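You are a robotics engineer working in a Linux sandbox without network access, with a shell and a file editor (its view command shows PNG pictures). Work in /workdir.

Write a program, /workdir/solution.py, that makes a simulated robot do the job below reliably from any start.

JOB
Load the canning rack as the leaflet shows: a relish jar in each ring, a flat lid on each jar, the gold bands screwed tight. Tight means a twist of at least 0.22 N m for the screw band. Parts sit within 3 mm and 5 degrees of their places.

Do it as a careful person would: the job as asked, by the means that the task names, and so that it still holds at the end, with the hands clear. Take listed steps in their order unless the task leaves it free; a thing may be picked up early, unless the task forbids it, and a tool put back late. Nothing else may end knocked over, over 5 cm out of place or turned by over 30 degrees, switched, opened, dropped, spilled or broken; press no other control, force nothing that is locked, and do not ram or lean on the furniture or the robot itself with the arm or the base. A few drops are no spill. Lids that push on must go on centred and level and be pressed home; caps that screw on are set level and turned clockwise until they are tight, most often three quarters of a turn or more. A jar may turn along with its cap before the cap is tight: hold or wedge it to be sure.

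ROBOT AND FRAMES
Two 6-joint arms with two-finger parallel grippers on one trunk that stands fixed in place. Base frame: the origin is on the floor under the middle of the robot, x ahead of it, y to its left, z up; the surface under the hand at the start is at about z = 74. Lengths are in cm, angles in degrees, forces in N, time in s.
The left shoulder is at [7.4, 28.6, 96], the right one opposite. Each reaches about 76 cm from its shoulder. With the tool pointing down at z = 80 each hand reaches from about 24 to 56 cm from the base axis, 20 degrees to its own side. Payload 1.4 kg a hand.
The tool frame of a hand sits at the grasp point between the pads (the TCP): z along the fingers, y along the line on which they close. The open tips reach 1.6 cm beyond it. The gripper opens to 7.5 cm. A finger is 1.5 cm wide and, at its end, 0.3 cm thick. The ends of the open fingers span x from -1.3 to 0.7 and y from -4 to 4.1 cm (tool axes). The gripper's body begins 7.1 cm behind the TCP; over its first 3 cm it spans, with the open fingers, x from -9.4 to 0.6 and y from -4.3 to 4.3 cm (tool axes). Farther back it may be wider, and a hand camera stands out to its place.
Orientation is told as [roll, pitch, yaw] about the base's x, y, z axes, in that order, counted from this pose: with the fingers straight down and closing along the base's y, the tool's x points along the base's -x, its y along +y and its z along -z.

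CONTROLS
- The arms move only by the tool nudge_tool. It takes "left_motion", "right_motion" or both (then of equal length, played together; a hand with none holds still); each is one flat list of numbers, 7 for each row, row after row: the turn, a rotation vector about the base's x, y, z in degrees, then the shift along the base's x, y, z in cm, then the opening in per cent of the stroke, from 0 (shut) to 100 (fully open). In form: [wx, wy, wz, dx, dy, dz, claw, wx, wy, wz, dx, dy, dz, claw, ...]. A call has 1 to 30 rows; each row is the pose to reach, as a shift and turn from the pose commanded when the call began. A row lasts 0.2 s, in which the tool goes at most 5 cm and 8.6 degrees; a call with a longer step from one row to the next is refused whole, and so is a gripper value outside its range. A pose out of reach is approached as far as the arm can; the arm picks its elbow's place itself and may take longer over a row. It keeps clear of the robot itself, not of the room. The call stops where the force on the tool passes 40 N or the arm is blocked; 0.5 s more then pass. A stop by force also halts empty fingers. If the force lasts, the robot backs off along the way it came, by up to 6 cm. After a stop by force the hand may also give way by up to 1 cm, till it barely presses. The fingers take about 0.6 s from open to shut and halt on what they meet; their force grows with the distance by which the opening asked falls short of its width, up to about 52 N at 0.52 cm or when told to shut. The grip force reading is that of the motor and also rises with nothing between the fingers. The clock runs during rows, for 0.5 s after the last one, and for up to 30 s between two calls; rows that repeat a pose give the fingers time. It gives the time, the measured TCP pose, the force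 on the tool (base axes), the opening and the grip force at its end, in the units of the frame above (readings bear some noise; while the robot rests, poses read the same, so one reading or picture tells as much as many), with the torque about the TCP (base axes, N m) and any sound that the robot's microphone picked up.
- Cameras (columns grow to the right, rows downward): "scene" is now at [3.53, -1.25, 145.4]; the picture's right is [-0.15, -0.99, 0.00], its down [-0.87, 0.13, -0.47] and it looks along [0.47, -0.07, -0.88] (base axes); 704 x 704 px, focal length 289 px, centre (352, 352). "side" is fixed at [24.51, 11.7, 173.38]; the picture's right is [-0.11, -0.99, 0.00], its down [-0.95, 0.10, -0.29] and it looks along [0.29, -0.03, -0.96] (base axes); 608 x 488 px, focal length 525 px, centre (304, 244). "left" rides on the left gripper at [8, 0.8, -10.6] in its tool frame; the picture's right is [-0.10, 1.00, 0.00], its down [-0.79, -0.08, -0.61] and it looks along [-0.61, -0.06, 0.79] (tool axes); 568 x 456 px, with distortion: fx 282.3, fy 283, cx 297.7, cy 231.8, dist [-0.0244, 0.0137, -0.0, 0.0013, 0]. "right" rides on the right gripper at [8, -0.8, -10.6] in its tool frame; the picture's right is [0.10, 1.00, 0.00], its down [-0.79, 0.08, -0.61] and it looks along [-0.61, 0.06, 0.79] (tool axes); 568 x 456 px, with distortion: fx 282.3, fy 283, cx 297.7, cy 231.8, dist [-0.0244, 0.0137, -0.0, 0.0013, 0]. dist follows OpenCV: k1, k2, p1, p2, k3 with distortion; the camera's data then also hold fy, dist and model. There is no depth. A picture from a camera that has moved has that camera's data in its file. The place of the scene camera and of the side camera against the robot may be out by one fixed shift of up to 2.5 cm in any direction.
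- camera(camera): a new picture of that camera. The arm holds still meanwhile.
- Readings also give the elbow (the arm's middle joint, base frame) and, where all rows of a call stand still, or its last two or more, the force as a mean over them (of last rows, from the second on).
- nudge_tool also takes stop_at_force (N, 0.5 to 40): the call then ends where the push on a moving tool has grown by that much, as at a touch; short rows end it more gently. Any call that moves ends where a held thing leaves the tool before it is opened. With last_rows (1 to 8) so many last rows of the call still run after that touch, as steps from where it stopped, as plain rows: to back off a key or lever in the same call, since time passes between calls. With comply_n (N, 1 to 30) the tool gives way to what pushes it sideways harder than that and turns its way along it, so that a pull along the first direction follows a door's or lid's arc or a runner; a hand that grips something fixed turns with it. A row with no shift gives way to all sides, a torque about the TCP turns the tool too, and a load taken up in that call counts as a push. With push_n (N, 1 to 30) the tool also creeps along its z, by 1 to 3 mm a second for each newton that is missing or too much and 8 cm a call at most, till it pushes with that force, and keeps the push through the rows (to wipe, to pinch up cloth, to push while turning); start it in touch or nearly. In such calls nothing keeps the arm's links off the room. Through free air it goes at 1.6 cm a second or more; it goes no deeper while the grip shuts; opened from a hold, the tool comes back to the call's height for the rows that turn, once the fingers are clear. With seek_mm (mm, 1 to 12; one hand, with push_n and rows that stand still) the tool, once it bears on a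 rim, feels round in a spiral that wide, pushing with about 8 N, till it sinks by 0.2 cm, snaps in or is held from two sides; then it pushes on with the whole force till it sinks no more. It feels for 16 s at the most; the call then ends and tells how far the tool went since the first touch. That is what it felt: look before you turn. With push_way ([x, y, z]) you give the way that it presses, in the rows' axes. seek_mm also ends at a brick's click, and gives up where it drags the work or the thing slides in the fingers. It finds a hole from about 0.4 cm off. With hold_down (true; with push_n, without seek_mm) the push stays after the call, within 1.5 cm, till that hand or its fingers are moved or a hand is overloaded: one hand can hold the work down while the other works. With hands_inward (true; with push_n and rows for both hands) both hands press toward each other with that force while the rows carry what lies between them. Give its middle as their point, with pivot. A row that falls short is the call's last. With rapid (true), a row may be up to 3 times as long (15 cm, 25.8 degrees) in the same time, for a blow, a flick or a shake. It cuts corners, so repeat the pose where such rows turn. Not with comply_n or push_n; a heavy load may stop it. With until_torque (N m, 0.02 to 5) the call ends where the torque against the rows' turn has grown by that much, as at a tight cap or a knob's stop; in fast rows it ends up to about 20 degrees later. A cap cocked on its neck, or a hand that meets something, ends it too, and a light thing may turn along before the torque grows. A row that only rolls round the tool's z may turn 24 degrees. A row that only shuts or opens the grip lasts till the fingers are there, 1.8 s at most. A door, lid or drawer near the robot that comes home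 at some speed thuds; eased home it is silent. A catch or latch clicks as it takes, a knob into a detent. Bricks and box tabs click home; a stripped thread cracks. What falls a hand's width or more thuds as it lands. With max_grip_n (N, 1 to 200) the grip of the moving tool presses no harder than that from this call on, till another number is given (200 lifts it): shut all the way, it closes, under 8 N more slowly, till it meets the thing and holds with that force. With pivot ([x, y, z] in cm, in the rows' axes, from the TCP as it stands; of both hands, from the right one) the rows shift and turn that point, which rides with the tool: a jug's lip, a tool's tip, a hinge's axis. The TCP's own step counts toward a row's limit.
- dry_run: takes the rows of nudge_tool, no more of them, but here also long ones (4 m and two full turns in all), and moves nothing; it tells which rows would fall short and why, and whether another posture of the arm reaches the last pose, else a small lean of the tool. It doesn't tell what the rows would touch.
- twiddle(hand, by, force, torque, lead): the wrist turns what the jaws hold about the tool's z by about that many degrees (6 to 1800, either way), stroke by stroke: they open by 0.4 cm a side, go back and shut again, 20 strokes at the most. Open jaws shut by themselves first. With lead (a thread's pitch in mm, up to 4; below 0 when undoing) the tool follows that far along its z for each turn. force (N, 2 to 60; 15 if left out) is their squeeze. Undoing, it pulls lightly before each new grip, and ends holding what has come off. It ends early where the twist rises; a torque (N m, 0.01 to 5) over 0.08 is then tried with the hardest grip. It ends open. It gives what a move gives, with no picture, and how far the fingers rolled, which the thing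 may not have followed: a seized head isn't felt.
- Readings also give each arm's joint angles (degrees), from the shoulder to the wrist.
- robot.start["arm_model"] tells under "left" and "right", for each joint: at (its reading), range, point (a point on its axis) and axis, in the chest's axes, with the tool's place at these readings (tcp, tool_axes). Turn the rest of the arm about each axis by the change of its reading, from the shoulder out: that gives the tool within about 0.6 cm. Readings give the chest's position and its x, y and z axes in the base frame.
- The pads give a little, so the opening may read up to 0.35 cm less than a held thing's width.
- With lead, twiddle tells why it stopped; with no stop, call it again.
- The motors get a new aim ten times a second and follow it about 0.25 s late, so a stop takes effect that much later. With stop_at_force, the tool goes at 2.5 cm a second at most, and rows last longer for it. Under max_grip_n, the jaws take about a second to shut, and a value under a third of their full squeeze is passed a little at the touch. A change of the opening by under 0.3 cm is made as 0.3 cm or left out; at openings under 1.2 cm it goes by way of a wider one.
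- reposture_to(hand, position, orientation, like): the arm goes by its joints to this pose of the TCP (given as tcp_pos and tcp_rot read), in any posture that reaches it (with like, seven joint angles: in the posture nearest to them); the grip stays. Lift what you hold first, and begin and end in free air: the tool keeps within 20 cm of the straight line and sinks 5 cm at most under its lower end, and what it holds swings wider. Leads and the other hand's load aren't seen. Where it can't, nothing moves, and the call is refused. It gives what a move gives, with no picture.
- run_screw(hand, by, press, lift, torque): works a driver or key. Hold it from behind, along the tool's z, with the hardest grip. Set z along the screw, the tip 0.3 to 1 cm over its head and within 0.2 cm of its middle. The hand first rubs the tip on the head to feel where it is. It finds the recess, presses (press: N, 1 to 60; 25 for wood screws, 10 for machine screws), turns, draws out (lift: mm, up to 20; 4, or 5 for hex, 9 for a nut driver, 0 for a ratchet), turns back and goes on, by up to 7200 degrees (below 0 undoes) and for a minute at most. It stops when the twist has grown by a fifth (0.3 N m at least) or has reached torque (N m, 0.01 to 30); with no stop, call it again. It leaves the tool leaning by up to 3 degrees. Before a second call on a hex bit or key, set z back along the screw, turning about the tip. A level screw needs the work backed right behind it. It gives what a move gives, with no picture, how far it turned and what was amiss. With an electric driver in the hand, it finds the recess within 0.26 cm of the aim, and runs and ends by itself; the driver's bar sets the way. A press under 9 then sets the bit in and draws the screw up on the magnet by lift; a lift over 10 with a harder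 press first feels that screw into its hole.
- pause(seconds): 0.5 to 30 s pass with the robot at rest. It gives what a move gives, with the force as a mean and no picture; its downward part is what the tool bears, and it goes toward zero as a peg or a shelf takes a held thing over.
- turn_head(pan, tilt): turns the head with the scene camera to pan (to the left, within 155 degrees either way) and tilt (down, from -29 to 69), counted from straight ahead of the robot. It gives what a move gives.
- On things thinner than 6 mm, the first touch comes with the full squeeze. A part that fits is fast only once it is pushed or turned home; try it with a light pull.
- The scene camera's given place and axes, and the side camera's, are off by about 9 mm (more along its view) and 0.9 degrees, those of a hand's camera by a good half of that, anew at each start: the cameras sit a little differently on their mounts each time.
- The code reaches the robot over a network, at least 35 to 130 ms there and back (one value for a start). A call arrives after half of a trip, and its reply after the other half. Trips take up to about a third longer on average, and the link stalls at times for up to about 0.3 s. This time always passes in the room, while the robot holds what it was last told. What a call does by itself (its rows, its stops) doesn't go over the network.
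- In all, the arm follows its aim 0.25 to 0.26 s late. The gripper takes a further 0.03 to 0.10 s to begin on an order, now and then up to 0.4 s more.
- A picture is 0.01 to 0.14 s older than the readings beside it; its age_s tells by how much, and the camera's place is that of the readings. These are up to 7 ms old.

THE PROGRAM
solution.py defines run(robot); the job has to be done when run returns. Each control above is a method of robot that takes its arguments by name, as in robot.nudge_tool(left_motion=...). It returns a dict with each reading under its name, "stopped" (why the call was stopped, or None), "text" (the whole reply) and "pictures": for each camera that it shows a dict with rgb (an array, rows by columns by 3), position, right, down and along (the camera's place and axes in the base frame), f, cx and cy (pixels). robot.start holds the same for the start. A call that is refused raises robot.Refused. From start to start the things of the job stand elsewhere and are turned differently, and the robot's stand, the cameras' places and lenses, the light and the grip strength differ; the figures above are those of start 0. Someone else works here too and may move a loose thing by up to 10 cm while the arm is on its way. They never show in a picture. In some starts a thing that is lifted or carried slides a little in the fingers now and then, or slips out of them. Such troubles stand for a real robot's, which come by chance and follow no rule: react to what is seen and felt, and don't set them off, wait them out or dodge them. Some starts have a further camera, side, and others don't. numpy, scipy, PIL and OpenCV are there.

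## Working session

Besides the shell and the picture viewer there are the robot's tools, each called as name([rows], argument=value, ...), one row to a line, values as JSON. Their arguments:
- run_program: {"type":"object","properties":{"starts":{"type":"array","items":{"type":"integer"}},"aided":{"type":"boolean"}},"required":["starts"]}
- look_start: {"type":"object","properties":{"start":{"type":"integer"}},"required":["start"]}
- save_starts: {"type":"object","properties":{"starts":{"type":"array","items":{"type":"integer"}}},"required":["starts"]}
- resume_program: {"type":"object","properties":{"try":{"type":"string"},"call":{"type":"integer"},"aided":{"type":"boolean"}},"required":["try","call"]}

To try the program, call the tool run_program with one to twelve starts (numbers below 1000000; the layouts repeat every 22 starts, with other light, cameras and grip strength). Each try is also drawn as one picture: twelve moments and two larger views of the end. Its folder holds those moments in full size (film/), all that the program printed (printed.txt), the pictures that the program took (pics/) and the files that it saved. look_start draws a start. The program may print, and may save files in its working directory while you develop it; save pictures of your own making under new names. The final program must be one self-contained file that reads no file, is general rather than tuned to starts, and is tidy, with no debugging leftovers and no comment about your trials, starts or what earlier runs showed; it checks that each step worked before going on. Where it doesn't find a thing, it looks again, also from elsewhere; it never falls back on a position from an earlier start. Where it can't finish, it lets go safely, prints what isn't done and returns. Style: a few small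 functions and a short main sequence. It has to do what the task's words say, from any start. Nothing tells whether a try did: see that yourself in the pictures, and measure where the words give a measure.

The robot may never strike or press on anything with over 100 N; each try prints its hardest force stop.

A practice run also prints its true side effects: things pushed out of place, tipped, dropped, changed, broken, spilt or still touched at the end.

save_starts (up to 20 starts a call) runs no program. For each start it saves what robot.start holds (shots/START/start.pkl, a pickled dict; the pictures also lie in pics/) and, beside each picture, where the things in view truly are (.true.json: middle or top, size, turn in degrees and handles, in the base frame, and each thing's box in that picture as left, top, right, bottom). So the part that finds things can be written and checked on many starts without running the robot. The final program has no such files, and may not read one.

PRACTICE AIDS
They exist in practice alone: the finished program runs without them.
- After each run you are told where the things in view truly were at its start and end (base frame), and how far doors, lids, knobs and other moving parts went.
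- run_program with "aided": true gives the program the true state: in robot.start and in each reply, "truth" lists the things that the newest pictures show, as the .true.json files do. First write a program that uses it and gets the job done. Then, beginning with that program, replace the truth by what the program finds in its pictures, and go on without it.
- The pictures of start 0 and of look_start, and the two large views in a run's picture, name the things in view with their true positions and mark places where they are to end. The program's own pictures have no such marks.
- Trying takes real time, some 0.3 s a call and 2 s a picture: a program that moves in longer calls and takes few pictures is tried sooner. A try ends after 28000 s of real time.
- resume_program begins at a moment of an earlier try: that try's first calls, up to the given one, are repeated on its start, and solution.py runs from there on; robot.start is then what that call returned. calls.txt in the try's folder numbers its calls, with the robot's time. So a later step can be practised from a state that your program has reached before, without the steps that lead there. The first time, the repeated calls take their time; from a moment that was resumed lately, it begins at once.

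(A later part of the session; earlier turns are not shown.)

run_program(starts=[44,45,46,47,48,49,50,51,52,53,54,55], aided=true)

```text
start 44: the program ran to its end; ended at 320 s after 179 calls; force stops 0; side effects: none; picture: runs/030_start44/film.png
truly, at the start (base frame, cm): canning rack middle [57.5, 0.4, 76.6], turned -138.0 degrees; relish jar middle [54.5, 22.4, 77.9], turned 130.0 degrees; flat lid middle [29.4, -5.8, 76.4], turned -131.0 degrees; relish jar middle [65.8, 25.9, 77.9], turned 83.0 degrees; flat lid middle [23.8, -12.3, 76.4], turned -131.0 degrees; relish jar middle [38.2, 7.5, 77.9], turned -98.0 degrees; flat lid middle [35.7, -11.3, 76.4], turned -131.0 degrees; relish jar middle [76.9, 13.0, 77.9], turned -154.0 degrees; flat lid middle [30.1, -17.8, 76.4], turned -131.0 degrees; screw band middle [48.0, -18.1, 74.7], turned 134.0 degrees; screw band middle [33.1, -27.4, 74.7], turned -138.0 degrees; screw band middle [55.4, -31.4, 74.7], turned -160.0 degrees; screw band middle [41.8, -33.6, 74.7], turned 142.0 degrees; peg board middle [29.7, -11.8, 75.1], turned -131.0 degrees; white pizza box lid flap middle [21.6, -31.4, 74.1], turned to 0.0 degrees (shut 90.0, open 0.0); white pizza box lid middle [14.1, -38.9, 74.1], turned to 0.0 degrees (shut 90.0, open 0.0)
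truly, at the end (base frame, cm): canning rack middle [48.5, 1.0, 76.6], turned -154.0 degrees; relish jar middle [50.9, 7.3, 78.7], turned 98.0 degrees; flat lid middle [29.4, -5.8, 76.4], turned -131.0 degrees; relish jar middle [46.4, -5.6, 78.7], turned 35.0 degrees; flat lid middle [23.8, -12.3, 76.4], turned -131.0 degrees; relish jar middle [55.1, -1.3, 78.7], turned -138.0 degrees; flat lid middle [35.7, -11.3, 76.4], turned -131.0 degrees; relish jar middle [42.3, 3.1, 78.7], turned 166.0 degrees; flat lid middle [30.1, -17.8, 76.4], turned -131.0 degrees; screw band middle [48.0, -18.1, 74.7], turned 134.0 degrees; screw band middle [33.1, -27.4, 74.7], turned -138.0 degrees; screw band middle [55.4, -31.4, 74.7], turned -160.0 degrees; screw band middle [41.8, -33.6, 74.7], turned 142.0 degrees; white pizza box lid flap middle [21.6, -31.4, 74.1], turned to 0.0 degrees (shut 90.0, open 0.0); white pizza box lid middle [14.1, -38.9, 74.1], turned to 0.0 degrees (shut 90.0, open 0.0); white pizza box right lid wing middle [21.4, -45.8, 74.1], turned to 0.0 degrees (shut 90.0, open 0.0)
truly, parts that move: white pizza box lid flap turns from 90 (shut) to 0 (open) degrees: 0 at the start, 0 to 0 on the way, 0 at the end; white pizza box lid turns from 90 (shut) to 0 (open) degrees: 0 at the start, 0 to 0 on the way, 0 at the end; white pizza box right lid wing turns from 90 (shut) to 0 (open) degrees: 0 at the start, 0 to 0 on the way, 0 at the end

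start 45: the program ran to its end; ended at 224 s after 132 calls; force stops 0; side effects: none; picture: runs/030_start45/film.png
truly, at the start (base frame, cm): canning rack middle [39.0, 12.0, 76.6], turned -88.0 degrees; relish jar middle [42.4, 43.0, 77.9], turned 113.0 degrees; flat lid middle [25.9, -9.6, 76.4], turned -101.0 degrees; relish jar middle [54.8, 44.2, 77.9], turned -173.0 degrees; flat lid middle [24.3, -18.0, 76.4], turned -101.0 degrees; relish jar middle [32.6, 30.0, 77.9], turned 137.0 degrees; flat lid middle [34.1, -11.1, 76.4], turned -101.0 degrees; relish jar middle [53.8, 31.5, 77.9], turned 34.0 degrees; flat lid middle [32.5, -19.6, 76.4], turned -101.0 degrees; screw band middle [43.0, -9.0, 74.7], turned -90.0 degrees; screw band middle [46.6, -17.2, 74.7], turned -85.0 degrees; screw band middle [54.9, -6.7, 74.7], turned 86.0 degrees; screw band middle [63.6, -14.1, 74.7], turned 141.0 degrees; white pizza box left lid wing middle [27.4, -42.2, 74.1], turned to 0.0 degrees (shut 90.0, open 0.0); white pizza box lid middle [37.5, -42.5, 74.1], turned to 0.0 degrees (shut 90.0, open 0.0); white pizza box left back ear middle [26.5, -53.6, 74.1], turned to 0.0 degrees (shut 90.0, open 0.0)
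truly, at the end (base frame, cm): canning rack middle [39.0, 12.0, 76.6], turned -88.0 degrees; relish jar middle [34.5, 6.9, 78.7], turned 74.0 degrees; flat lid middle [25.9, -9.6, 76.4], turned -101.0 degrees; relish jar middle [43.7, 16.7, 78.7], turned 92.0 degrees; flat lid middle [24.3, -18.0, 76.4], turned -101.0 degrees; relish jar middle [44.0, 7.1, 78.7], turned 107.0 degrees; flat lid middle [34.1, -11.1, 76.4], turned -101.0 degrees; relish jar middle [34.2, 16.6, 78.7], turned 7.0 degrees; flat lid middle [32.5, -19.6, 76.4], turned -101.0 degrees; screw band middle [43.0, -9.0, 74.7], turned -90.0 degrees; screw band middle [46.6, -17.2, 74.7], turned -85.0 degrees; screw band middle [54.9, -6.7, 74.7], turned 86.0 degrees; screw band middle [63.6, -14.1, 74.7], turned 141.0 degrees; white pizza box left lid wing middle [27.4, -42.2, 74.1], turned to 0.0 degrees (shut 90.0, open 0.0); canning leaflet middle [69.9, 16.9, 87.3], turned -89.0 degrees; white pizza box lid flap middle [37.5, -31.9, 74.1], turned to 0.0 degrees (shut 90.0, open 0.0)
truly, parts that move: white pizza box left lid wing turns from 90 (shut) to 0 (open) degrees: 0 at the start, 0 to 0 on the way, 0 at the end; white pizza box lid turns from 90 (shut) to 0 (open) degrees: 0 at the start, 0 to 0 on the way, 0 at the end; white pizza box left back ear turns from 90 (shut) to 0 (open) degrees: 0 at the start, 0 to 0 on the way, 0 at the end; white pizza box lid flap turns from 90 (shut) to 0 (open) degrees: 0 at the start, 0 to 0 on the way, 0 at the end

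start 46: the program ran to its end; ended at 232 s after 141 calls; force stops 0; side effects: none; picture: runs/030_start46/film.png
truly, at the start (base frame, cm): canning rack middle [48.6, 2.9, 76.6], turned -89.0 degrees; relish jar middle [29.3, 2.9, 77.9], turned -147.0 degrees; flat lid middle [29.7, -14.9, 76.4], turned -93.0 degrees; relish jar middle [43.6, 22.4, 77.9], turned -66.0 degrees; flat lid middle [29.3, -23.5, 76.4], turned -93.0 degrees; relish jar middle [45.0, 36.5, 77.9], turned -60.0 degrees; flat lid middle [38.1, -15.4, 76.4], turned -93.0 degrees; relish jar middle [55.1, 20.5, 77.9], turned -117.0 degrees; flat lid middle [37.7, -23.9, 76.4], turned -93.0 degrees; screw band middle [48.0, -14.0, 74.7], turned -90.0 degrees; screw band middle [63.1, -30.2, 74.7], turned 47.0 degrees; screw band middle [59.0, -17.6, 74.7], turned 108.0 degrees; screw band middle [48.1, -23.6, 74.7], turned -50.0 degrees; peg board middle [33.7, -19.4, 75.1], turned -93.0 degrees; white pizza box lid flap middle [42.5, -36.9, 74.1], turned to 0.0 degrees (shut 90.0, open 0.0); white pizza box left lid wing middle [32.4, -47.2, 74.1], turned to 0.0 degrees (shut 90.0, open 0.0)
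truly, at the end (base frame, cm): canning rack middle [48.6, 2.9, 76.6], turned -89.0 degrees; relish jar middle [53.7, -1.9, 78.7], turned -173.0 degrees; flat lid middle [29.7, -14.9, 76.4], turned -93.0 degrees; relish jar middle [53.3, 7.6, 78.7], turned -79.0 degrees; flat lid middle [29.3, -23.5, 76.4], turned -93.0 degrees; relish jar middle [43.8, 7.4, 78.7], turned -161.0 degrees; flat lid middle [38.1, -15.4, 76.4], turned -93.0 degrees; relish jar middle [43.9, -2.2, 78.7], turned -147.0 degrees; flat lid middle [37.7, -23.9, 76.4], turned -93.0 degrees; screw band middle [48.0, -14.0, 74.7], turned -90.0 degrees; screw band middle [63.1, -30.2, 74.7], turned 47.0 degrees; screw band middle [59.0, -17.6, 74.7], turned 108.0 degrees; screw band middle [48.1, -23.6, 74.7], turned -50.0 degrees; peg board middle [33.7, -19.4, 75.1], turned -93.0 degrees; white pizza box left lid wing middle [32.4, -47.2, 74.1], turned to 0.0 degrees (shut 90.0, open 0.0); white pizza box lid flap middle [42.5, -36.9, 74.1], turned to 0.0 degrees (shut 90.0, open 0.0)
truly, parts that move: white pizza box lid flap turns from 90 (shut) to 0 (open) degrees: 0 at the start, 0 to 0 on the way, 0 at the end; white pizza box left lid wing turns from 90 (shut) to 0 (open) degrees: 0 at the start, 0 to 0 on the way, 0 at the end

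start 47: the program ran to its end; ended at 329 s after 140 calls; force stops 0; side effects: none; picture: runs/030_start47/film.png
truly, at the start (base frame, cm): canning rack middle [32.4, 41.0, 76.6], turned -90.0 degrees; relish jar middle [29.5, 59.5, 77.9], turned 49.0 degrees; flat lid middle [19.7, 22.0, 76.4], turned -92.0 degrees; relish jar middle [50.5, 56.9, 77.9], turned 121.0 degrees; flat lid middle [19.4, 13.4, 76.4], turned -92.0 degrees; relish jar middle [21.5, 41.7, 77.8], turned -102.0 degrees; flat lid middle [28.1, 21.7, 76.4], turned -92.0 degrees; relish jar middle [53.2, 70.2, 77.9], turned -21.0 degrees; flat lid middle [27.8, 13.1, 76.4], turned -92.0 degrees; screw band middle [38.6, 21.1, 74.7], turned 173.0 degrees; screw band middle [39.1, 10.4, 74.7], turned 54.0 degrees; screw band middle [49.8, 36.0, 74.7], turned -140.0 degrees; screw band middle [49.5, 8.1, 74.7], turned -143.0 degrees; white pizza box lid flap middle [32.5, -1.9, 74.1], turned to 0.0 degrees (shut 90.0, open 0.0); peg board middle [23.7, 17.5, 75.1], turned -92.0 degrees; white pizza box left lid wing middle [22.4, -12.2, 74.1], turned to 0.0 degrees (shut 90.0, open 0.0)
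truly, at the end (base frame, cm): canning rack middle [32.4, 41.0, 76.6], turned -90.0 degrees; relish jar middle [27.8, 36.2, 78.7], turned 13.0 degrees; flat lid middle [19.7, 22.0, 76.4], turned -92.0 degrees; relish jar middle [50.5, 56.9, 77.9], turned 121.0 degrees; flat lid middle [19.4, 13.4, 76.4], turned -92.0 degrees; relish jar middle [21.4, 41.7, 77.7], turned -103.0 degrees; flat lid middle [28.1, 21.7, 76.4], turned -92.0 degrees; relish jar middle [53.2, 70.2, 77.9], turned -21.0 degrees; flat lid middle [27.8, 13.1, 76.4], turned -92.0 degrees; screw band middle [38.6, 21.1, 74.7], turned 173.0 degrees; screw band middle [39.1, 10.4, 74.7], turned 54.0 degrees; screw band middle [49.8, 36.0, 74.7], turned -140.0 degrees; screw band middle [49.5, 8.1, 74.7], turned -143.0 degrees; peg board middle [23.7, 17.5, 75.1], turned -92.0 degrees; white pizza box left side middle [21.4, -35.2, 74.1], turned to 0.0 degrees (shut 90.0, open 0.0); white pizza box middle [32.5, -35.2, 74.1], turned 0.0 degrees
truly, parts that move: white pizza box lid flap turns from 90 (shut) to 0 (open) degrees: 0 at the start, 0 to 0 on the way, 0 at the end; white pizza box left lid wing turns from 90 (shut) to 0 (open) degrees: 0 at the start, 0 to 0 on the way, 0 at the end; white pizza box left side turns from 90 (shut) to 0 (open) degrees: 0 at the start, 0 to 0 on the way, 0 at the end; white pizza box left back ear turns from 90 (shut) to 0 (open) degrees: 0 at the start, 0 to 0 on the way, 0 at the end; white pizza box lid turns from 90 (shut) to 0 (open) degrees: 0 at the start, 0 to 0 on the way, 0 at the end

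start 48: the program ran to its end; ended at 209 s after 126 calls; force stops 0; side effects: none; picture: runs/030_start48/film.png
truly, at the start (base frame, cm): canning rack middle [37.7, 10.4, 76.6], turned -90.0 degrees; relish jar middle [32.1, 40.4, 77.9], turned -46.0 degrees; flat lid middle [22.9, -9.5, 76.4], turned -90.0 degrees; relish jar middle [35.7, 31.0, 77.9], turned -83.0 degrees; flat lid middle [22.9, -18.1, 76.4], turned -90.0 degrees; relish jar middle [50.3, 32.8, 77.9], turned -65.0 degrees; flat lid middle [31.3, -9.5, 76.4], turned -90.0 degrees; relish jar middle [56.2, 19.6, 77.9], turned 17.0 degrees; flat lid middle [31.3, -18.1, 76.4], turned -90.0 degrees; screw band middle [41.7, -7.8, 74.7], turned -89.0 degrees; screw band middle [55.2, 3.5, 74.7], turned -53.0 degrees; screw band middle [52.4, -6.4, 74.7], turned -158.0 degrees; screw band middle [65.8, -22.9, 74.7], turned -11.0 degrees; peg board middle [27.1, -13.8, 75.1], turned -90.0 degrees; white pizza box lid flap middle [37.5, -31.9, 74.1], turned to 0.0 degrees (shut 90.0, open 0.0); white pizza box left lid wing middle [27.4, -42.2, 74.1], turned to 0.0 degrees (shut 90.0, open 0.0)
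truly, at the end (base frame, cm): canning rack middle [37.7, 10.4, 76.6], turned -90.0 degrees; relish jar middle [42.4, 5.5, 78.7], turned -91.0 degrees; flat lid middle [22.9, -9.5, 76.4], turned -90.0 degrees; relish jar middle [42.5, 15.0, 78.7], turned -107.0 degrees; flat lid middle [22.9, -18.1, 76.4], turned -90.0 degrees; relish jar middle [33.2, 15.2, 78.7], turned -96.0 degrees; flat lid middle [31.3, -9.5, 76.4], turned -90.0 degrees; relish jar middle [33.0, 5.4, 78.7], turned -25.0 degrees; flat lid middle [31.3, -18.1, 76.4], turned -90.0 degrees; screw band middle [41.7, -7.8, 74.7], turned -89.0 degrees; screw band middle [55.2, 3.5, 74.7], turned -53.0 degrees; screw band middle [52.4, -6.4, 74.7], turned -158.0 degrees; screw band middle [65.8, -22.9, 74.7], turned -11.0 degrees; peg board middle [27.1, -13.8, 75.1], turned -90.0 degrees; white pizza box left lid wing middle [27.4, -42.2, 74.1], turned to 0.0 degrees (shut 90.0, open 0.0); white pizza box lid flap middle [37.5, -31.9, 74.1], turned to 0.0 degrees (shut 90.0, open 0.0)
truly, parts that move: white pizza box lid flap turns from 90 (shut) to 0 (open) degrees: 0 at the start, 0 to 0 on the way, 0 at the end; white pizza box left lid wing turns from 90 (shut) to 0 (open) degrees: 0 at the start, 0 to 0 on the way, 0 at the end; white pizza box lid turns from 90 (shut) to 0 (open) degrees: 0 at the start, 0 to 0 on the way, 0 at the end

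start 49: the program ran to its end; ended at 300 s after 168 calls; force stops 0; side effects: none; picture: runs/030_start49/film.png
truly, at the start (base frame, cm): canning rack middle [55.1, -1.9, 76.6], turned -142.0 degrees; relish jar middle [44.0, 12.4, 77.9], turned -40.0 degrees; flat lid middle [26.8, -7.0, 76.4], turned -137.0 degrees; relish jar middle [66.1, 16.7, 77.9], turned -57.0 degrees; flat lid middle [20.5, -12.9, 76.4], turned -137.0 degrees; relish jar middle [67.7, 29.3, 77.9], turned 27.0 degrees; flat lid middle [32.5, -13.2, 76.4], turned -137.0 degrees; relish jar middle [76.0, 12.0, 77.9], turned 73.0 degrees; flat lid middle [26.2, -19.0, 76.4], turned -137.0 degrees; screw band middle [38.5, -42.3, 74.7], turned 130.0 degrees; screw band middle [34.3, 2.9, 74.7], turned 80.0 degrees; screw band middle [59.1, -36.2, 74.7], turned 106.0 degrees; screw band middle [47.9, -25.3, 74.7], turned 113.0 degrees; peg board middle [26.5, -13.0, 75.1], turned -137.0 degrees; white pizza box lid flap middle [21.6, -31.4, 74.1], turned to 0.0 degrees (shut 90.0, open 0.0); white pizza box right lid wing middle [21.4, -45.8, 74.1], turned to 0.0 degrees (shut 90.0, open 0.0)
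truly, at the end (base frame, cm): canning rack middle [50.6, -4.0, 76.6], turned -114.0 degrees; relish jar middle [57.2, -1.5, 78.7], turned -35.0 degrees; flat lid middle [26.8, -7.0, 76.4], turned -137.0 degrees; relish jar middle [48.4, 2.3, 78.7], turned -45.0 degrees; flat lid middle [20.5, -12.9, 76.4], turned -137.0 degrees; relish jar middle [53.2, -10.5, 78.7], turned -24.0 degrees; flat lid middle [32.5, -13.2, 76.4], turned -137.0 degrees; relish jar middle [44.5, -6.4, 78.7], turned 77.0 degrees; flat lid middle [26.2, -19.0, 76.4], turned -137.0 degrees; screw band middle [38.5, -42.3, 74.7], turned 130.0 degrees; screw band middle [34.3, 2.9, 74.7], turned 80.0 degrees; screw band middle [59.1, -36.2, 74.7], turned 106.0 degrees; screw band middle [47.9, -25.3, 74.7], turned 113.0 degrees; white pizza box lid flap middle [21.6, -31.4, 74.1], turned to 0.0 degrees (shut 90.0, open 0.0); white pizza box right lid wing middle [21.4, -45.8, 74.1], turned to 0.0 degrees (shut 90.0, open 0.0); white pizza box lid middle [14.1, -38.9, 74.1], turned to 0.0 degrees (shut 90.0, open 0.0)
truly, parts that move: white pizza box lid flap turns from 90 (shut) to 0 (open) degrees: 0 at the start, 0 to 0 on the way, 0 at the end; white pizza box right lid wing turns from 90 (shut) to 0 (open) degrees: 0 at the start, 0 to 0 on the way, 0 at the end; white pizza box lid turns from 90 (shut) to 0 (open) degrees: 0 at the start, 0 to 0 on the way, 0 at the end

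start 50: the program ran to its end; ended at 293 s after 166 calls; force stops 0; side effects: none; picture: runs/030_start50/film.png
truly, at the start (base frame, cm): canning rack middle [47.6, -1.7, 76.6], turned -121.0 degrees; relish jar middle [60.5, 25.1, 77.9], turned -138.0 degrees; flat lid middle [24.7, -10.3, 76.4], turned -137.0 degrees; relish jar middle [69.2, -7.7, 77.9], turned 34.0 degrees; flat lid middle [18.5, -16.2, 76.4], turned -137.0 degrees; relish jar middle [61.2, 13.2, 77.9], turned -50.0 degrees; flat lid middle [30.5, -16.4, 76.4], turned -137.0 degrees; relish jar middle [75.1, 9.0, 77.9], turned 69.0 degrees; flat lid middle [24.2, -22.3, 76.4], turned -137.0 degrees; screw band middle [42.7, -25.7, 74.7], turned -125.0 degrees; screw band middle [28.2, -31.2, 74.7], turned -142.0 degrees; screw band middle [61.3, -15.7, 74.7], turned -48.0 degrees; screw band middle [43.4, -45.6, 74.7], turned -112.0 degrees; peg board middle [24.5, -16.3, 75.1], turned -137.0 degrees; white pizza box lid flap middle [18.1, -35.0, 74.1], turned to 0.0 degrees (shut 90.0, open 0.0); white pizza box lid middle [10.6, -42.5, 74.1], turned to 0.0 degrees (shut 90.0, open 0.0)
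truly, at the end (base frame, cm): canning rack middle [47.6, -1.7, 76.6], turned -121.0 degrees; relish jar middle [49.5, -8.4, 78.7], turned 145.0 degrees; flat lid middle [24.7, -10.3, 76.4], turned -137.0 degrees; relish jar middle [45.9, 5.1, 78.7], turned 125.0 degrees; flat lid middle [18.5, -16.2, 76.4], turned -137.0 degrees; relish jar middle [54.3, -0.2, 78.7], turned -65.0 degrees; flat lid middle [30.5, -16.4, 76.4], turned -137.0 degrees; relish jar middle [41.2, -3.5, 78.7], turned 42.0 degrees; flat lid middle [24.2, -22.3, 76.4], turned -137.0 degrees; screw band middle [42.7, -25.7, 74.7], turned -125.0 degrees; screw band middle [28.2, -31.2, 74.7], turned -142.0 degrees; screw band middle [61.3, -15.7, 74.7], turned -48.0 degrees; screw band middle [43.4, -45.6, 74.7], turned -112.0 degrees; peg board middle [24.5, -16.3, 75.1], turned -137.0 degrees; white pizza box lid flap middle [18.1, -35.0, 74.1], turned to 0.0 degrees (shut 90.0, open 0.0); white pizza box lid middle [10.6, -42.5, 74.1], turned to 0.0 degrees (shut 90.0, open 0.0)
truly, parts that move: white pizza box lid flap turns from 90 (shut) to 0 (open) degrees: 0 at the start, 0 to 0 on the way, 0 at the end; white pizza box lid turns from 90 (shut) to 0 (open) degrees: 0 at the start, 0 to 0 on the way, 0 at the end; white pizza box right lid wing turns from 90 (shut) to 0 (open) degrees: 0 at the start, 0 to 0 on the way, 0 at the end

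start 51: the program ran to its end; ended at 274 s after 151 calls; force stops 0; side effects: none; picture: runs/030_start51/film.png
truly, at the start (base frame, cm): canning rack middle [38.5, 35.0, 76.6], turned -90.0 degrees; relish jar middle [29.0, 68.9, 77.9], turned 149.0 degrees; flat lid middle [25.0, 16.4, 76.4], turned -98.0 degrees; relish jar middle [50.0, 54.5, 77.9], turned 26.0 degrees; flat lid middle [23.9, 7.9, 76.4], turned -98.0 degrees; relish jar middle [47.7, 66.3, 77.9], turned -29.0 degrees; flat lid middle [33.4, 15.3, 76.4], turned -98.0 degrees; relish jar middle [22.0, 44.0, 77.9], turned 96.0 degrees; flat lid middle [32.2, 6.7, 76.4], turned -98.0 degrees; screw band middle [54.7, 32.9, 74.7], turned 20.0 degrees; screw band middle [45.1, 2.1, 74.7], turned -110.0 degrees; screw band middle [58.9, 1.8, 74.7], turned -75.0 degrees; screw band middle [43.2, 12.9, 74.7], turned 70.0 degrees; peg board middle [28.6, 11.6, 75.1], turned -98.0 degrees; white pizza box lid flap middle [37.5, -6.9, 74.1], turned to 0.0 degrees (shut 90.0, open 0.0); white pizza box left lid wing middle [27.4, -17.2, 74.1], turned to 0.0 degrees (shut 90.0, open 0.0)
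truly, at the end (base frame, cm): canning rack middle [38.5, 35.0, 76.6], turned -90.0 degrees; relish jar middle [33.9, 30.2, 78.7], turned 76.0 degrees; flat lid middle [25.0, 16.4, 76.4], turned -98.0 degrees; relish jar middle [43.3, 39.8, 78.7], turned 21.0 degrees; flat lid middle [23.9, 7.9, 76.4], turned -98.0 degrees; relish jar middle [43.5, 30.1, 78.7], turned -78.0 degrees; flat lid middle [33.4, 15.3, 76.4], turned -98.0 degrees; relish jar middle [34.0, 39.8, 78.7], turned 47.0 degrees; flat lid middle [32.2, 6.7, 76.4], turned -98.0 degrees; screw band middle [54.7, 32.9, 74.7], turned 20.0 degrees; screw band middle [45.1, 2.1, 74.7], turned -110.0 degrees; screw band middle [58.9, 1.8, 74.7], turned -75.0 degrees; screw band middle [43.2, 12.9, 74.7], turned 70.0 degrees; white pizza box left back ear middle [26.5, -28.6, 74.1], turned to 0.0 degrees (shut 90.0, open 0.0); white pizza box left side middle [26.4, -40.2, 74.1], turned to 0.0 degrees (shut 90.0, open 0.0); canning leaflet middle [71.2, 35.9, 87.3], turned -90.0 degrees
truly, parts that move: white pizza box lid flap turns from 90 (shut) to 0 (open) degrees: 0 at the start, 0 to 0 on the way, 0 at the end; white pizza box left lid wing turns from 90 (shut) to 0 (open) degrees: 0 at the start, 0 to 0 on the way, 0 at the end; white pizza box left back ear turns from 90 (shut) to 0 (open) degrees: 0 at the start, 0 to 0 on the way, 0 at the end; white pizza box left side turns from 90 (shut) to 0 (open) degrees: 0 at the start, 0 to 0 on the way, 0 at the end; white pizza box back wall turns from 90 (shut) to 0 (open) degrees: -0 at the start, -0 to -0 on the way, -0 at the end; white pizza box lid turns from 90 (shut) to 0 (open) degrees: 0 at the start, 0 to 0 on the way, 0 at the end

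start 52: the program ran to its end; ended at 240 s after 145 calls; force stops 0; side effects: none; picture: runs/030_start52/film.png
truly, at the start (base frame, cm): canning rack middle [50.1, 5.1, 76.6], turned -136.0 degrees; relish jar middle [54.7, 26.6, 77.9], turned -68.0 degrees; flat lid middle [26.8, 0.4, 76.4], turned -129.0 degrees; relish jar middle [40.7, 18.5, 77.9], turned 144.0 degrees; flat lid middle [21.4, -6.2, 76.4], turned -129.0 degrees; relish jar middle [65.4, 21.8, 77.9], turned -50.0 degrees; flat lid middle [33.3, -4.9, 76.4], turned -129.0 degrees; relish jar middle [76.1, 24.9, 77.9], turned 40.0 degrees; flat lid middle [27.9, -11.6, 76.4], turned -129.0 degrees; screw band middle [38.4, -22.8, 74.7], turned -48.0 degrees; screw band middle [59.3, -9.5, 74.7], turned -12.0 degrees; screw band middle [34.1, -34.0, 74.7], turned -119.0 degrees; screw band middle [46.7, -16.2, 74.7], turned 20.0 degrees; peg board middle [27.3, -5.6, 75.1], turned -129.0 degrees; white pizza box lid flap middle [21.6, -24.4, 74.1], turned to 0.0 degrees (shut 90.0, open 0.0); white pizza box lid middle [14.1, -31.9, 74.1], turned to 0.0 degrees (shut 90.0, open 0.0)
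truly, at the end (base frame, cm): canning rack middle [50.1, 5.1, 76.6], turned -136.0 degrees; relish jar middle [56.8, 4.9, 78.7], turned -91.0 degrees; flat lid middle [26.8, 0.4, 76.4], turned -129.0 degrees; relish jar middle [50.0, -1.9, 78.7], turned 127.0 degrees; flat lid middle [21.4, -6.2, 76.4], turned -129.0 degrees; relish jar middle [50.3, 11.7, 78.7], turned -65.0 degrees; flat lid middle [33.3, -4.9, 76.4], turned -129.0 degrees; relish jar middle [43.4, 5.0, 78.7], turned 10.0 degrees; flat lid middle [27.9, -11.6, 76.4], turned -129.0 degrees; screw band middle [38.4, -22.8, 74.7], turned -48.0 degrees; screw band middle [59.3, -9.5, 74.7], turned -12.0 degrees; screw band middle [34.1, -34.0, 74.7], turned -119.0 degrees; screw band middle [46.7, -16.2, 74.7], turned 20.0 degrees; peg board middle [27.3, -5.6, 75.1], turned -129.0 degrees; white pizza box right lid wing middle [21.5, -38.8, 74.1], turned to 0.0 degrees (shut 90.0, open 0.0); white pizza box lid flap middle [21.6, -24.4, 74.1], turned to 0.0 degrees (shut 90.0, open 0.0)
truly, parts that move: white pizza box lid flap turns from 90 (shut) to 0 (open) degrees: 0 at the start, 0 to 0 on the way, 0 at the end; white pizza box lid turns from 90 (shut) to 0 (open) degrees: 0 at the start, 0 to 0 on the way, 0 at the end; white pizza box right lid wing turns from 90 (shut) to 0 (open) degrees: 0 at the start, 0 to 0 on the way, 0 at the end

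start 53: the program ran to its end; ended at 242 s after 147 calls; force stops 0; side effects: none; picture: runs/030_start53/film.png
truly, at the start (base frame, cm): canning rack middle [43.0, 3.7, 76.6], turned -87.0 degrees; relish jar middle [31.5, 33.2, 77.9], turned -153.0 degrees; flat lid middle [31.1, -15.6, 76.4], turned -98.0 degrees; relish jar middle [42.3, 37.7, 77.9], turned 1.0 degrees; flat lid middle [29.9, -24.1, 76.4], turned -98.0 degrees; relish jar middle [57.2, 25.8, 77.9], turned 135.0 degrees; flat lid middle [39.4, -16.8, 76.4], turned -98.0 degrees; relish jar middle [53.1, 36.0, 77.9], turned 77.0 degrees; flat lid middle [38.2, -25.4, 76.4], turned -98.0 degrees; screw band middle [59.7, 8.6, 74.7], turned 84.0 degrees; screw band middle [54.9, -18.5, 74.7], turned -98.0 degrees; screw band middle [63.7, -19.5, 74.7], turned 65.0 degrees; screw band middle [66.6, -30.7, 74.7], turned -153.0 degrees; white pizza box left lid wing middle [32.4, -47.2, 74.1], turned to 0.0 degrees (shut 90.0, open 0.0); white pizza box left back ear middle [31.5, -58.6, 74.1], turned to 0.0 degrees (shut 90.0, open 0.0); white pizza box lid middle [42.5, -47.5, 74.1], turned to 0.0 degrees (shut 90.0, open 0.0)
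truly, at the end (base frame, cm): canning rack middle [43.0, 3.7, 76.6], turned -87.0 degrees; relish jar middle [38.1, 8.1, 78.7], turned 143.0 degrees; flat lid middle [31.1, -15.6, 76.4], turned -98.0 degrees; relish jar middle [38.6, -1.5, 78.7], turned -37.0 degrees; flat lid middle [29.9, -24.1, 76.4], turned -98.0 degrees; relish jar middle [47.7, 8.7, 78.7], turned 112.0 degrees; flat lid middle [39.4, -16.8, 76.4], turned -98.0 degrees; relish jar middle [48.2, -0.9, 78.7], turned 42.0 degrees; flat lid middle [38.2, -25.4, 76.4], turned -98.0 degrees; screw band middle [59.7, 8.6, 74.7], turned 84.0 degrees; screw band middle [54.9, -18.5, 74.7], turned -98.0 degrees; screw band middle [63.7, -19.5, 74.7], turned 65.0 degrees; screw band middle [66.6, -30.7, 74.7], turned -153.0 degrees; peg board middle [34.6, -20.5, 75.1], turned -98.0 degrees; white pizza box left lid wing middle [32.4, -47.2, 74.1], turned to 0.0 degrees (shut 90.0, open 0.0); white pizza box lid flap middle [42.5, -36.9, 74.1], turned to 0.0 degrees (shut 90.0, open 0.0)
truly, parts that move: white pizza box left lid wing turns from 90 (shut) to 0 (open) degrees: 0 at the start, 0 to 0 on the way, 0 at the end; white pizza box left back ear turns from 90 (shut) to 0 (open) degrees: 0 at the start, 0 to 0 on the way, 0 at the end; white pizza box lid turns from 90 (shut) to 0 (open) degrees: 0 at the start, 0 to 0 on the way, 0 at the end; white pizza box lid flap turns from 90 (shut) to 0 (open) degrees: 0 at the start, 0 to 0 on the way, 0 at the end

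start 54: the program ran to its end; ended at 310 s after 181 calls; force stops 0; side effects: none; picture: runs/030_start54/film.png
truly, at the start (base frame, cm): canning rack middle [54.2, 3.5, 76.6], turned -144.0 degrees; relish jar middle [59.6, 31.1, 77.9], turned 160.0 degrees; flat lid middle [29.1, 0.0, 76.4], turned -143.0 degrees; relish jar middle [69.1, 26.8, 77.9], turned 153.0 degrees; flat lid middle [22.3, -5.2, 76.4], turned -143.0 degrees; relish jar middle [75.6, 14.1, 77.9], turned -43.0 degrees; flat lid middle [34.2, -6.7, 76.4], turned -143.0 degrees; relish jar middle [79.6, 23.7, 77.9], turned 77.0 degrees; flat lid middle [27.4, -11.9, 76.4], turned -143.0 degrees; screw band middle [37.3, 14.6, 74.7], turned -32.0 degrees; screw band middle [40.4, -15.0, 74.7], turned 121.0 degrees; screw band middle [49.8, -19.7, 74.7], turned -132.0 degrees; screw band middle [33.2, -20.9, 74.7], turned 59.0 degrees; peg board middle [28.2, -5.9, 75.1], turned -143.0 degrees; white pizza box lid flap middle [21.6, -24.4, 74.1], turned to 0.0 degrees (shut 90.0, open 0.0); white pizza box lid middle [14.1, -31.9, 74.1], turned to 0.0 degrees (shut 90.0, open 0.0)
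truly, at the end (base frame, cm): canning rack middle [51.7, 0.9, 76.6], turned -89.0 degrees; relish jar middle [56.7, 5.7, 78.7], turned -169.0 degrees; flat lid middle [29.1, 0.0, 76.4], turned -143.0 degrees; relish jar middle [56.6, -3.8, 78.7], turned 175.0 degrees; flat lid middle [22.3, -5.2, 76.4], turned -143.0 degrees; relish jar middle [47.1, 5.7, 78.7], turned 2.0 degrees; flat lid middle [34.2, -6.7, 76.4], turned -143.0 degrees; relish jar middle [47.1, -3.8, 78.7], turned 101.0 degrees; flat lid middle [27.4, -11.9, 76.4], turned -143.0 degrees; screw band middle [37.3, 14.6, 74.7], turned -32.0 degrees; screw band middle [40.4, -15.0, 74.7], turned 121.0 degrees; screw band middle [49.8, -19.7, 74.7], turned -132.0 degrees; screw band middle [33.2, -20.9, 74.7], turned 59.0 degrees; white pizza box right lid wing middle [21.5, -38.8, 74.1], turned to 0.0 degrees (shut 90.0, open 0.0); white pizza box lid flap middle [21.6, -24.4, 74.1], turned to 0.0 degrees (shut 90.0, open 0.0); white pizza box lid middle [14.1, -31.9, 74.1], turned to 0.0 degrees (shut 90.0, open 0.0)
truly, parts that move: white pizza box lid flap turns from 90 (shut) to 0 (open) degrees: 0 at the start, 0 to 0 on the way, 0 at the end; white pizza box lid turns from 90 (shut) to 0 (open) degrees: 0 at the start, 0 to 0 on the way, 0 at the end; white pizza box right lid wing turns from 90 (shut) to 0 (open) degrees: 0 at the start, 0 to 0 on the way, 0 at the end

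start 55: the program ran to its end; ended at 543 s after 262 calls; force stops 0; side effects: cn jar3 is still touched; picture: runs/030_start55/film.png
truly, at the start (base frame, cm): canning rack middle [50.5, -0.2, 76.6], turned -129.0 degrees; relish jar middle [58.3, 22.0, 77.9], turned -29.0 degrees; flat lid middle [25.3, -9.7, 76.4], turned -130.0 degrees; relish jar middle [66.5, 30.1, 77.9], turned -27.0 degrees; flat lid middle [19.8, -16.3, 76.4], turned -130.0 degrees; relish jar middle [73.5, 4.1, 77.9], turned 15.0 degrees; flat lid middle [31.8, -15.1, 76.4], turned -130.0 degrees; relish jar middle [69.0, 17.7, 77.9], turned 118.0 degrees; flat lid middle [26.3, -21.7, 76.4], turned -130.0 degrees; screw band middle [47.3, -25.9, 74.7], turned -48.0 degrees; screw band middle [40.4, -20.7, 74.7], turned -119.0 degrees; screw band middle [52.0, -40.6, 74.7], turned 105.0 degrees; screw band middle [36.0, -38.7, 74.7], turned -5.0 degrees; peg board middle [25.8, -15.7, 75.1], turned -130.0 degrees; white pizza box lid flap middle [21.6, -31.4, 74.1], turned to 0.0 degrees (shut 90.0, open 0.0); white pizza box lid middle [14.1, -38.9, 74.1], turned to 0.0 degrees (shut 90.0, open 0.0)
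truly, at the end (base frame, cm): canning rack middle [50.6, -0.4, 76.6], turned -130.0 degrees; relish jar middle [57.4, -0.7, 79.4], turned -144.0 degrees; flat lid middle [25.3, -9.7, 76.4], turned -130.0 degrees; relish jar middle [51.1, -7.3, 78.7], turned -118.0 degrees; flat lid middle [19.8, -16.3, 76.4], turned -130.0 degrees; relish jar middle [59.4, 3.0, 86.1], turned 29.0 degrees; flat lid middle [31.8, -15.1, 76.4], turned -130.0 degrees; relish jar middle [50.0, 6.2, 78.7], turned 100.0 degrees; flat lid middle [26.3, -21.7, 76.4], turned -130.0 degrees; screw band middle [47.3, -25.9, 74.7], turned -48.0 degrees; screw band middle [40.4, -20.7, 74.7], turned -119.0 degrees; screw band middle [52.0, -40.6, 74.7], turned 105.0 degrees; screw band middle [36.0, -38.7, 74.7], turned -5.0 degrees; white pizza box lid flap middle [21.6, -31.4, 74.1], turned to 0.0 degrees (shut 90.0, open 0.0); white pizza box lid middle [14.1, -38.9, 74.1], turned to 0.0 degrees (shut 90.0, open 0.0); white pizza box right lid wing middle [21.4, -45.8, 74.1], turned to 0.0 degrees (shut 90.0, open 0.0)
truly, parts that move: white pizza box lid flap turns from 90 (shut) to 0 (open) degrees: 0 at the start, 0 to 0 on the way, 0 at the end; white pizza box lid turns from 90 (shut) to 0 (open) degrees: 0 at the start, 0 to 0 on the way, 0 at the end; white pizza box right lid wing turns from 90 (shut) to 0 (open) degrees: 0 at the start, 0 to 0 on the way, 0 at the end
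```

```bash
cd /workdir; for s in 44 45 47 55; do echo == $s; grep -A14 Traceback runs/030_start$s/out.txt | tail -8 | cut -c1-200; grep "TROUBLE\|RECOV\|!!" runs/030_start$s/out.txt | cut -c1-250; done; tail -30 runs/030_start45/out.txt | cut -c1-220
```

```text
== 44
    load_next(head, arms, bench)
    ~~~~~~~~~^^^^^^^^^^^^^^^^^^^
  File "solution.py", line 1428, in g
    r=f(*a,**k)
  File "solution.py", line 1186, in load_next
    index, plan, ring = next_move(arms, bench, kind)
                        ~~~~~~~~~^^^^^^^^^^^^^^^^^^^
  File "solution.py", line 1428, in g
== 45
    load_next(head, arms, bench)
    ~~~~~~~~~^^^^^^^^^^^^^^^^^^^
  File "solution.py", line 1428, in g
    r=f(*a,**k)
  File "solution.py", line 1186, in load_next
    index, plan, ring = next_move(arms, bench, kind)
                        ~~~~~~~~~^^^^^^^^^^^^^^^^^^^
  File "solution.py", line 1428, in g
== 47
  File "solution.py", line 1479, in _back
    if STATE['n']>MAX_TROUBLE: raise SystemError('too much trouble')
                               ^^^^^^^^^^^^^^^^^^^^^^^^^^^^^^^^^^^^^
SystemError: too much trouble
140 END 0 0  rack [32.4 41. ] -90
140 END 1 1  jar [ 0.18 -0.02  0.  ] y13 t0 rack [32.4 41. ] -90
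140 END 2 0  rack [32.4 41. ] -90
140 END 3 0  rack [32.4 41. ] -90
63    !! None left hand out of reach, approached as far as the arm can: row 6 (row 6: the arm would meet the robot's body; short by 0.2 cm and 3.0 degrees)
63 TROUBLE the left arm stopped: out of reach @ ['work', 'load_next', 'pick_up', 'travel', 'follow', 'send']
77 RECOVERED [0, 1, 0, 0]
82    !! None left hand out of reach, approached as far as the arm can: row 6 (row 6: the arm would meet the robot's body; short by 0.2 cm and 4.0 degrees)
82 TROUBLE the left arm stopped: out of reach @ ['work', 'load_next', 'pick_up', 'travel', 'follow', 'send']
96 RECOVERED [0, 1, 0, 0]
101    !! None left hand out of reach, approached as far as the arm can: row 6 (row 6: the arm would meet the robot's body; short by 0.2 cm and 4.0 degrees)
101 TROUBLE the left arm stopped: out of reach @ ['work', 'load_next', 'pick_up', 'travel', 'follow', 'send']
115 RECOVERED [0, 1, 0, 0]
120    !! None left hand out of reach, approached as far as the arm can: row 6 (row 6: the arm would meet the robot's body; short by 0.2 cm and 4.0 degrees)
120 TROUBLE the left arm stopped: out of reach @ ['work', 'load_next', 'pick_up', 'travel', 'follow', 'send']
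134 RECOVERED [0, 1, 0, 0]
139    !! None left hand out of reach, approached as far as the arm can: row 6 (row 6: the arm would meet the robot's body; short by 0.3 cm and 4.0 degrees)
139 TROUBLE the left arm stopped: out of reach @ ['work', 'load_next', 'pick_up', 'travel', 'follow', 'send']
    if STATE['n']>MAX_TROUBLE: raise SystemError('too much trouble')
== 55
  File "solution.py", line 1479, in _back
    if STATE['n']>MAX_TROUBLE: raise SystemError('too much trouble')
                               ^^^^^^^^^^^^^^^^^^^^^^^^^^^^^^^^^^^^^
SystemError: too much trouble
262 END 0 0  jar [-0.01 -0.13  0.  ] y100 t0 rack [50.6 -0.4] -130
262 END 1 0  rack [50.6 -0.4] -130
262 END 2 1  jar [-0.09 -0.17  0.  ] y-118 t0 rack [50.6 -0.4] -130
262 END 3 0  jar [ 0.07 -0.89  0.7 ] y-144 t23 rack [50.6 -0.4] -130
111 TROUBLE the jar is not where it should be @ ['work', 'load_next', 'pick_up', 'refit']
125 RECOVERED [0, 0, 1, 0]
159 TROUBLE something holds the left hand back @ ['work', 'load_next', 'seat_jar', 'bring_over', 'settle']
177 RECOVERED [0, 0, 1, 0]
192 TROUBLE something holds the left hand back @ ['work', 'load_next', 'seat_jar', 'bring_over', 'settle']
210 RECOVERED [0, 0, 1, 0]
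227 TROUBLE something holds the left hand back @ ['work', 'load_next', 'seat_jar', 'bring_over', 'settle']
245 RECOVERED [0, 0, 1, 0]
261 TROUBLE something holds the left hand back @ ['work', 'load_next', 'seat_jar', 'bring_over', 'settle']
    if STATE['n']>MAX_TROUBLE: raise SystemError('too much trouble')
Traceback (most recent call last):
  File "solution.py", line 1490, in run
    robot=Spy(robot);_run(robot)
                     ~~~~^^^^^^^
  File "solution.py", line 1383, in run
    return work(head, arms, bench)
  File "solution.py", line 1363, in work
    load_next(head, arms, bench)
    ~~~~~~~~~^^^^^^^^^^^^^^^^^^^
  File "solution.py", line 1428, in g
    r=f(*a,**k)
  File "solution.py", line 1186, in load_next
    index, plan, ring = next_move(arms, bench, kind)
                        ~~~~~~~~~^^^^^^^^^^^^^^^^^^^
  File "solution.py", line 1428, in g
    r=f(*a,**k)
  File "solution.py", line 799, in next_move
    seats = {ring: ways_to_seat(arms, bench, kind, ring) for ring in range(4) if bench.held[ring] == KINDS.index(kind)}
                   ~~~~~~~~~~~~^^^^^^^^^^^^^^^^^^^^^^^^^
  File "solution.py", line 779, in ways_to_seat
    costs = efforts(arm, bench, foot, grip, headings, pitch, hover(kind, pitch))
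  File "solution.py", line 741, in efforts
    spare = np.min([arm.reaches(stop, axes) for stop in [points, before] + [points + UP * drop] * (drop > 0)], axis=0)
                                                                           ~~~~~~~~~~~~~~~~~~~~~^~~~~~~~~~~~
TypeError: can't multiply sequence by non-int of type 'numpy.bool'
132 END 0 1  jar [ 0.14 -0.01  0.  ] y7 t0 rack [39. 12.] -88
132 END 1 1  jar [ 0.11 -0.16  0.  ] y74 t0 rack [39. 12.] -88
132 END 2 1  jar [ 0.06 -0.29  0.  ] y107 t0 rack [39. 12.] -88
132 END 3 1  jar [ 0.09 -0.24  0.  ] y92 t0 rack [39. 12.] -88
132 real 227
```

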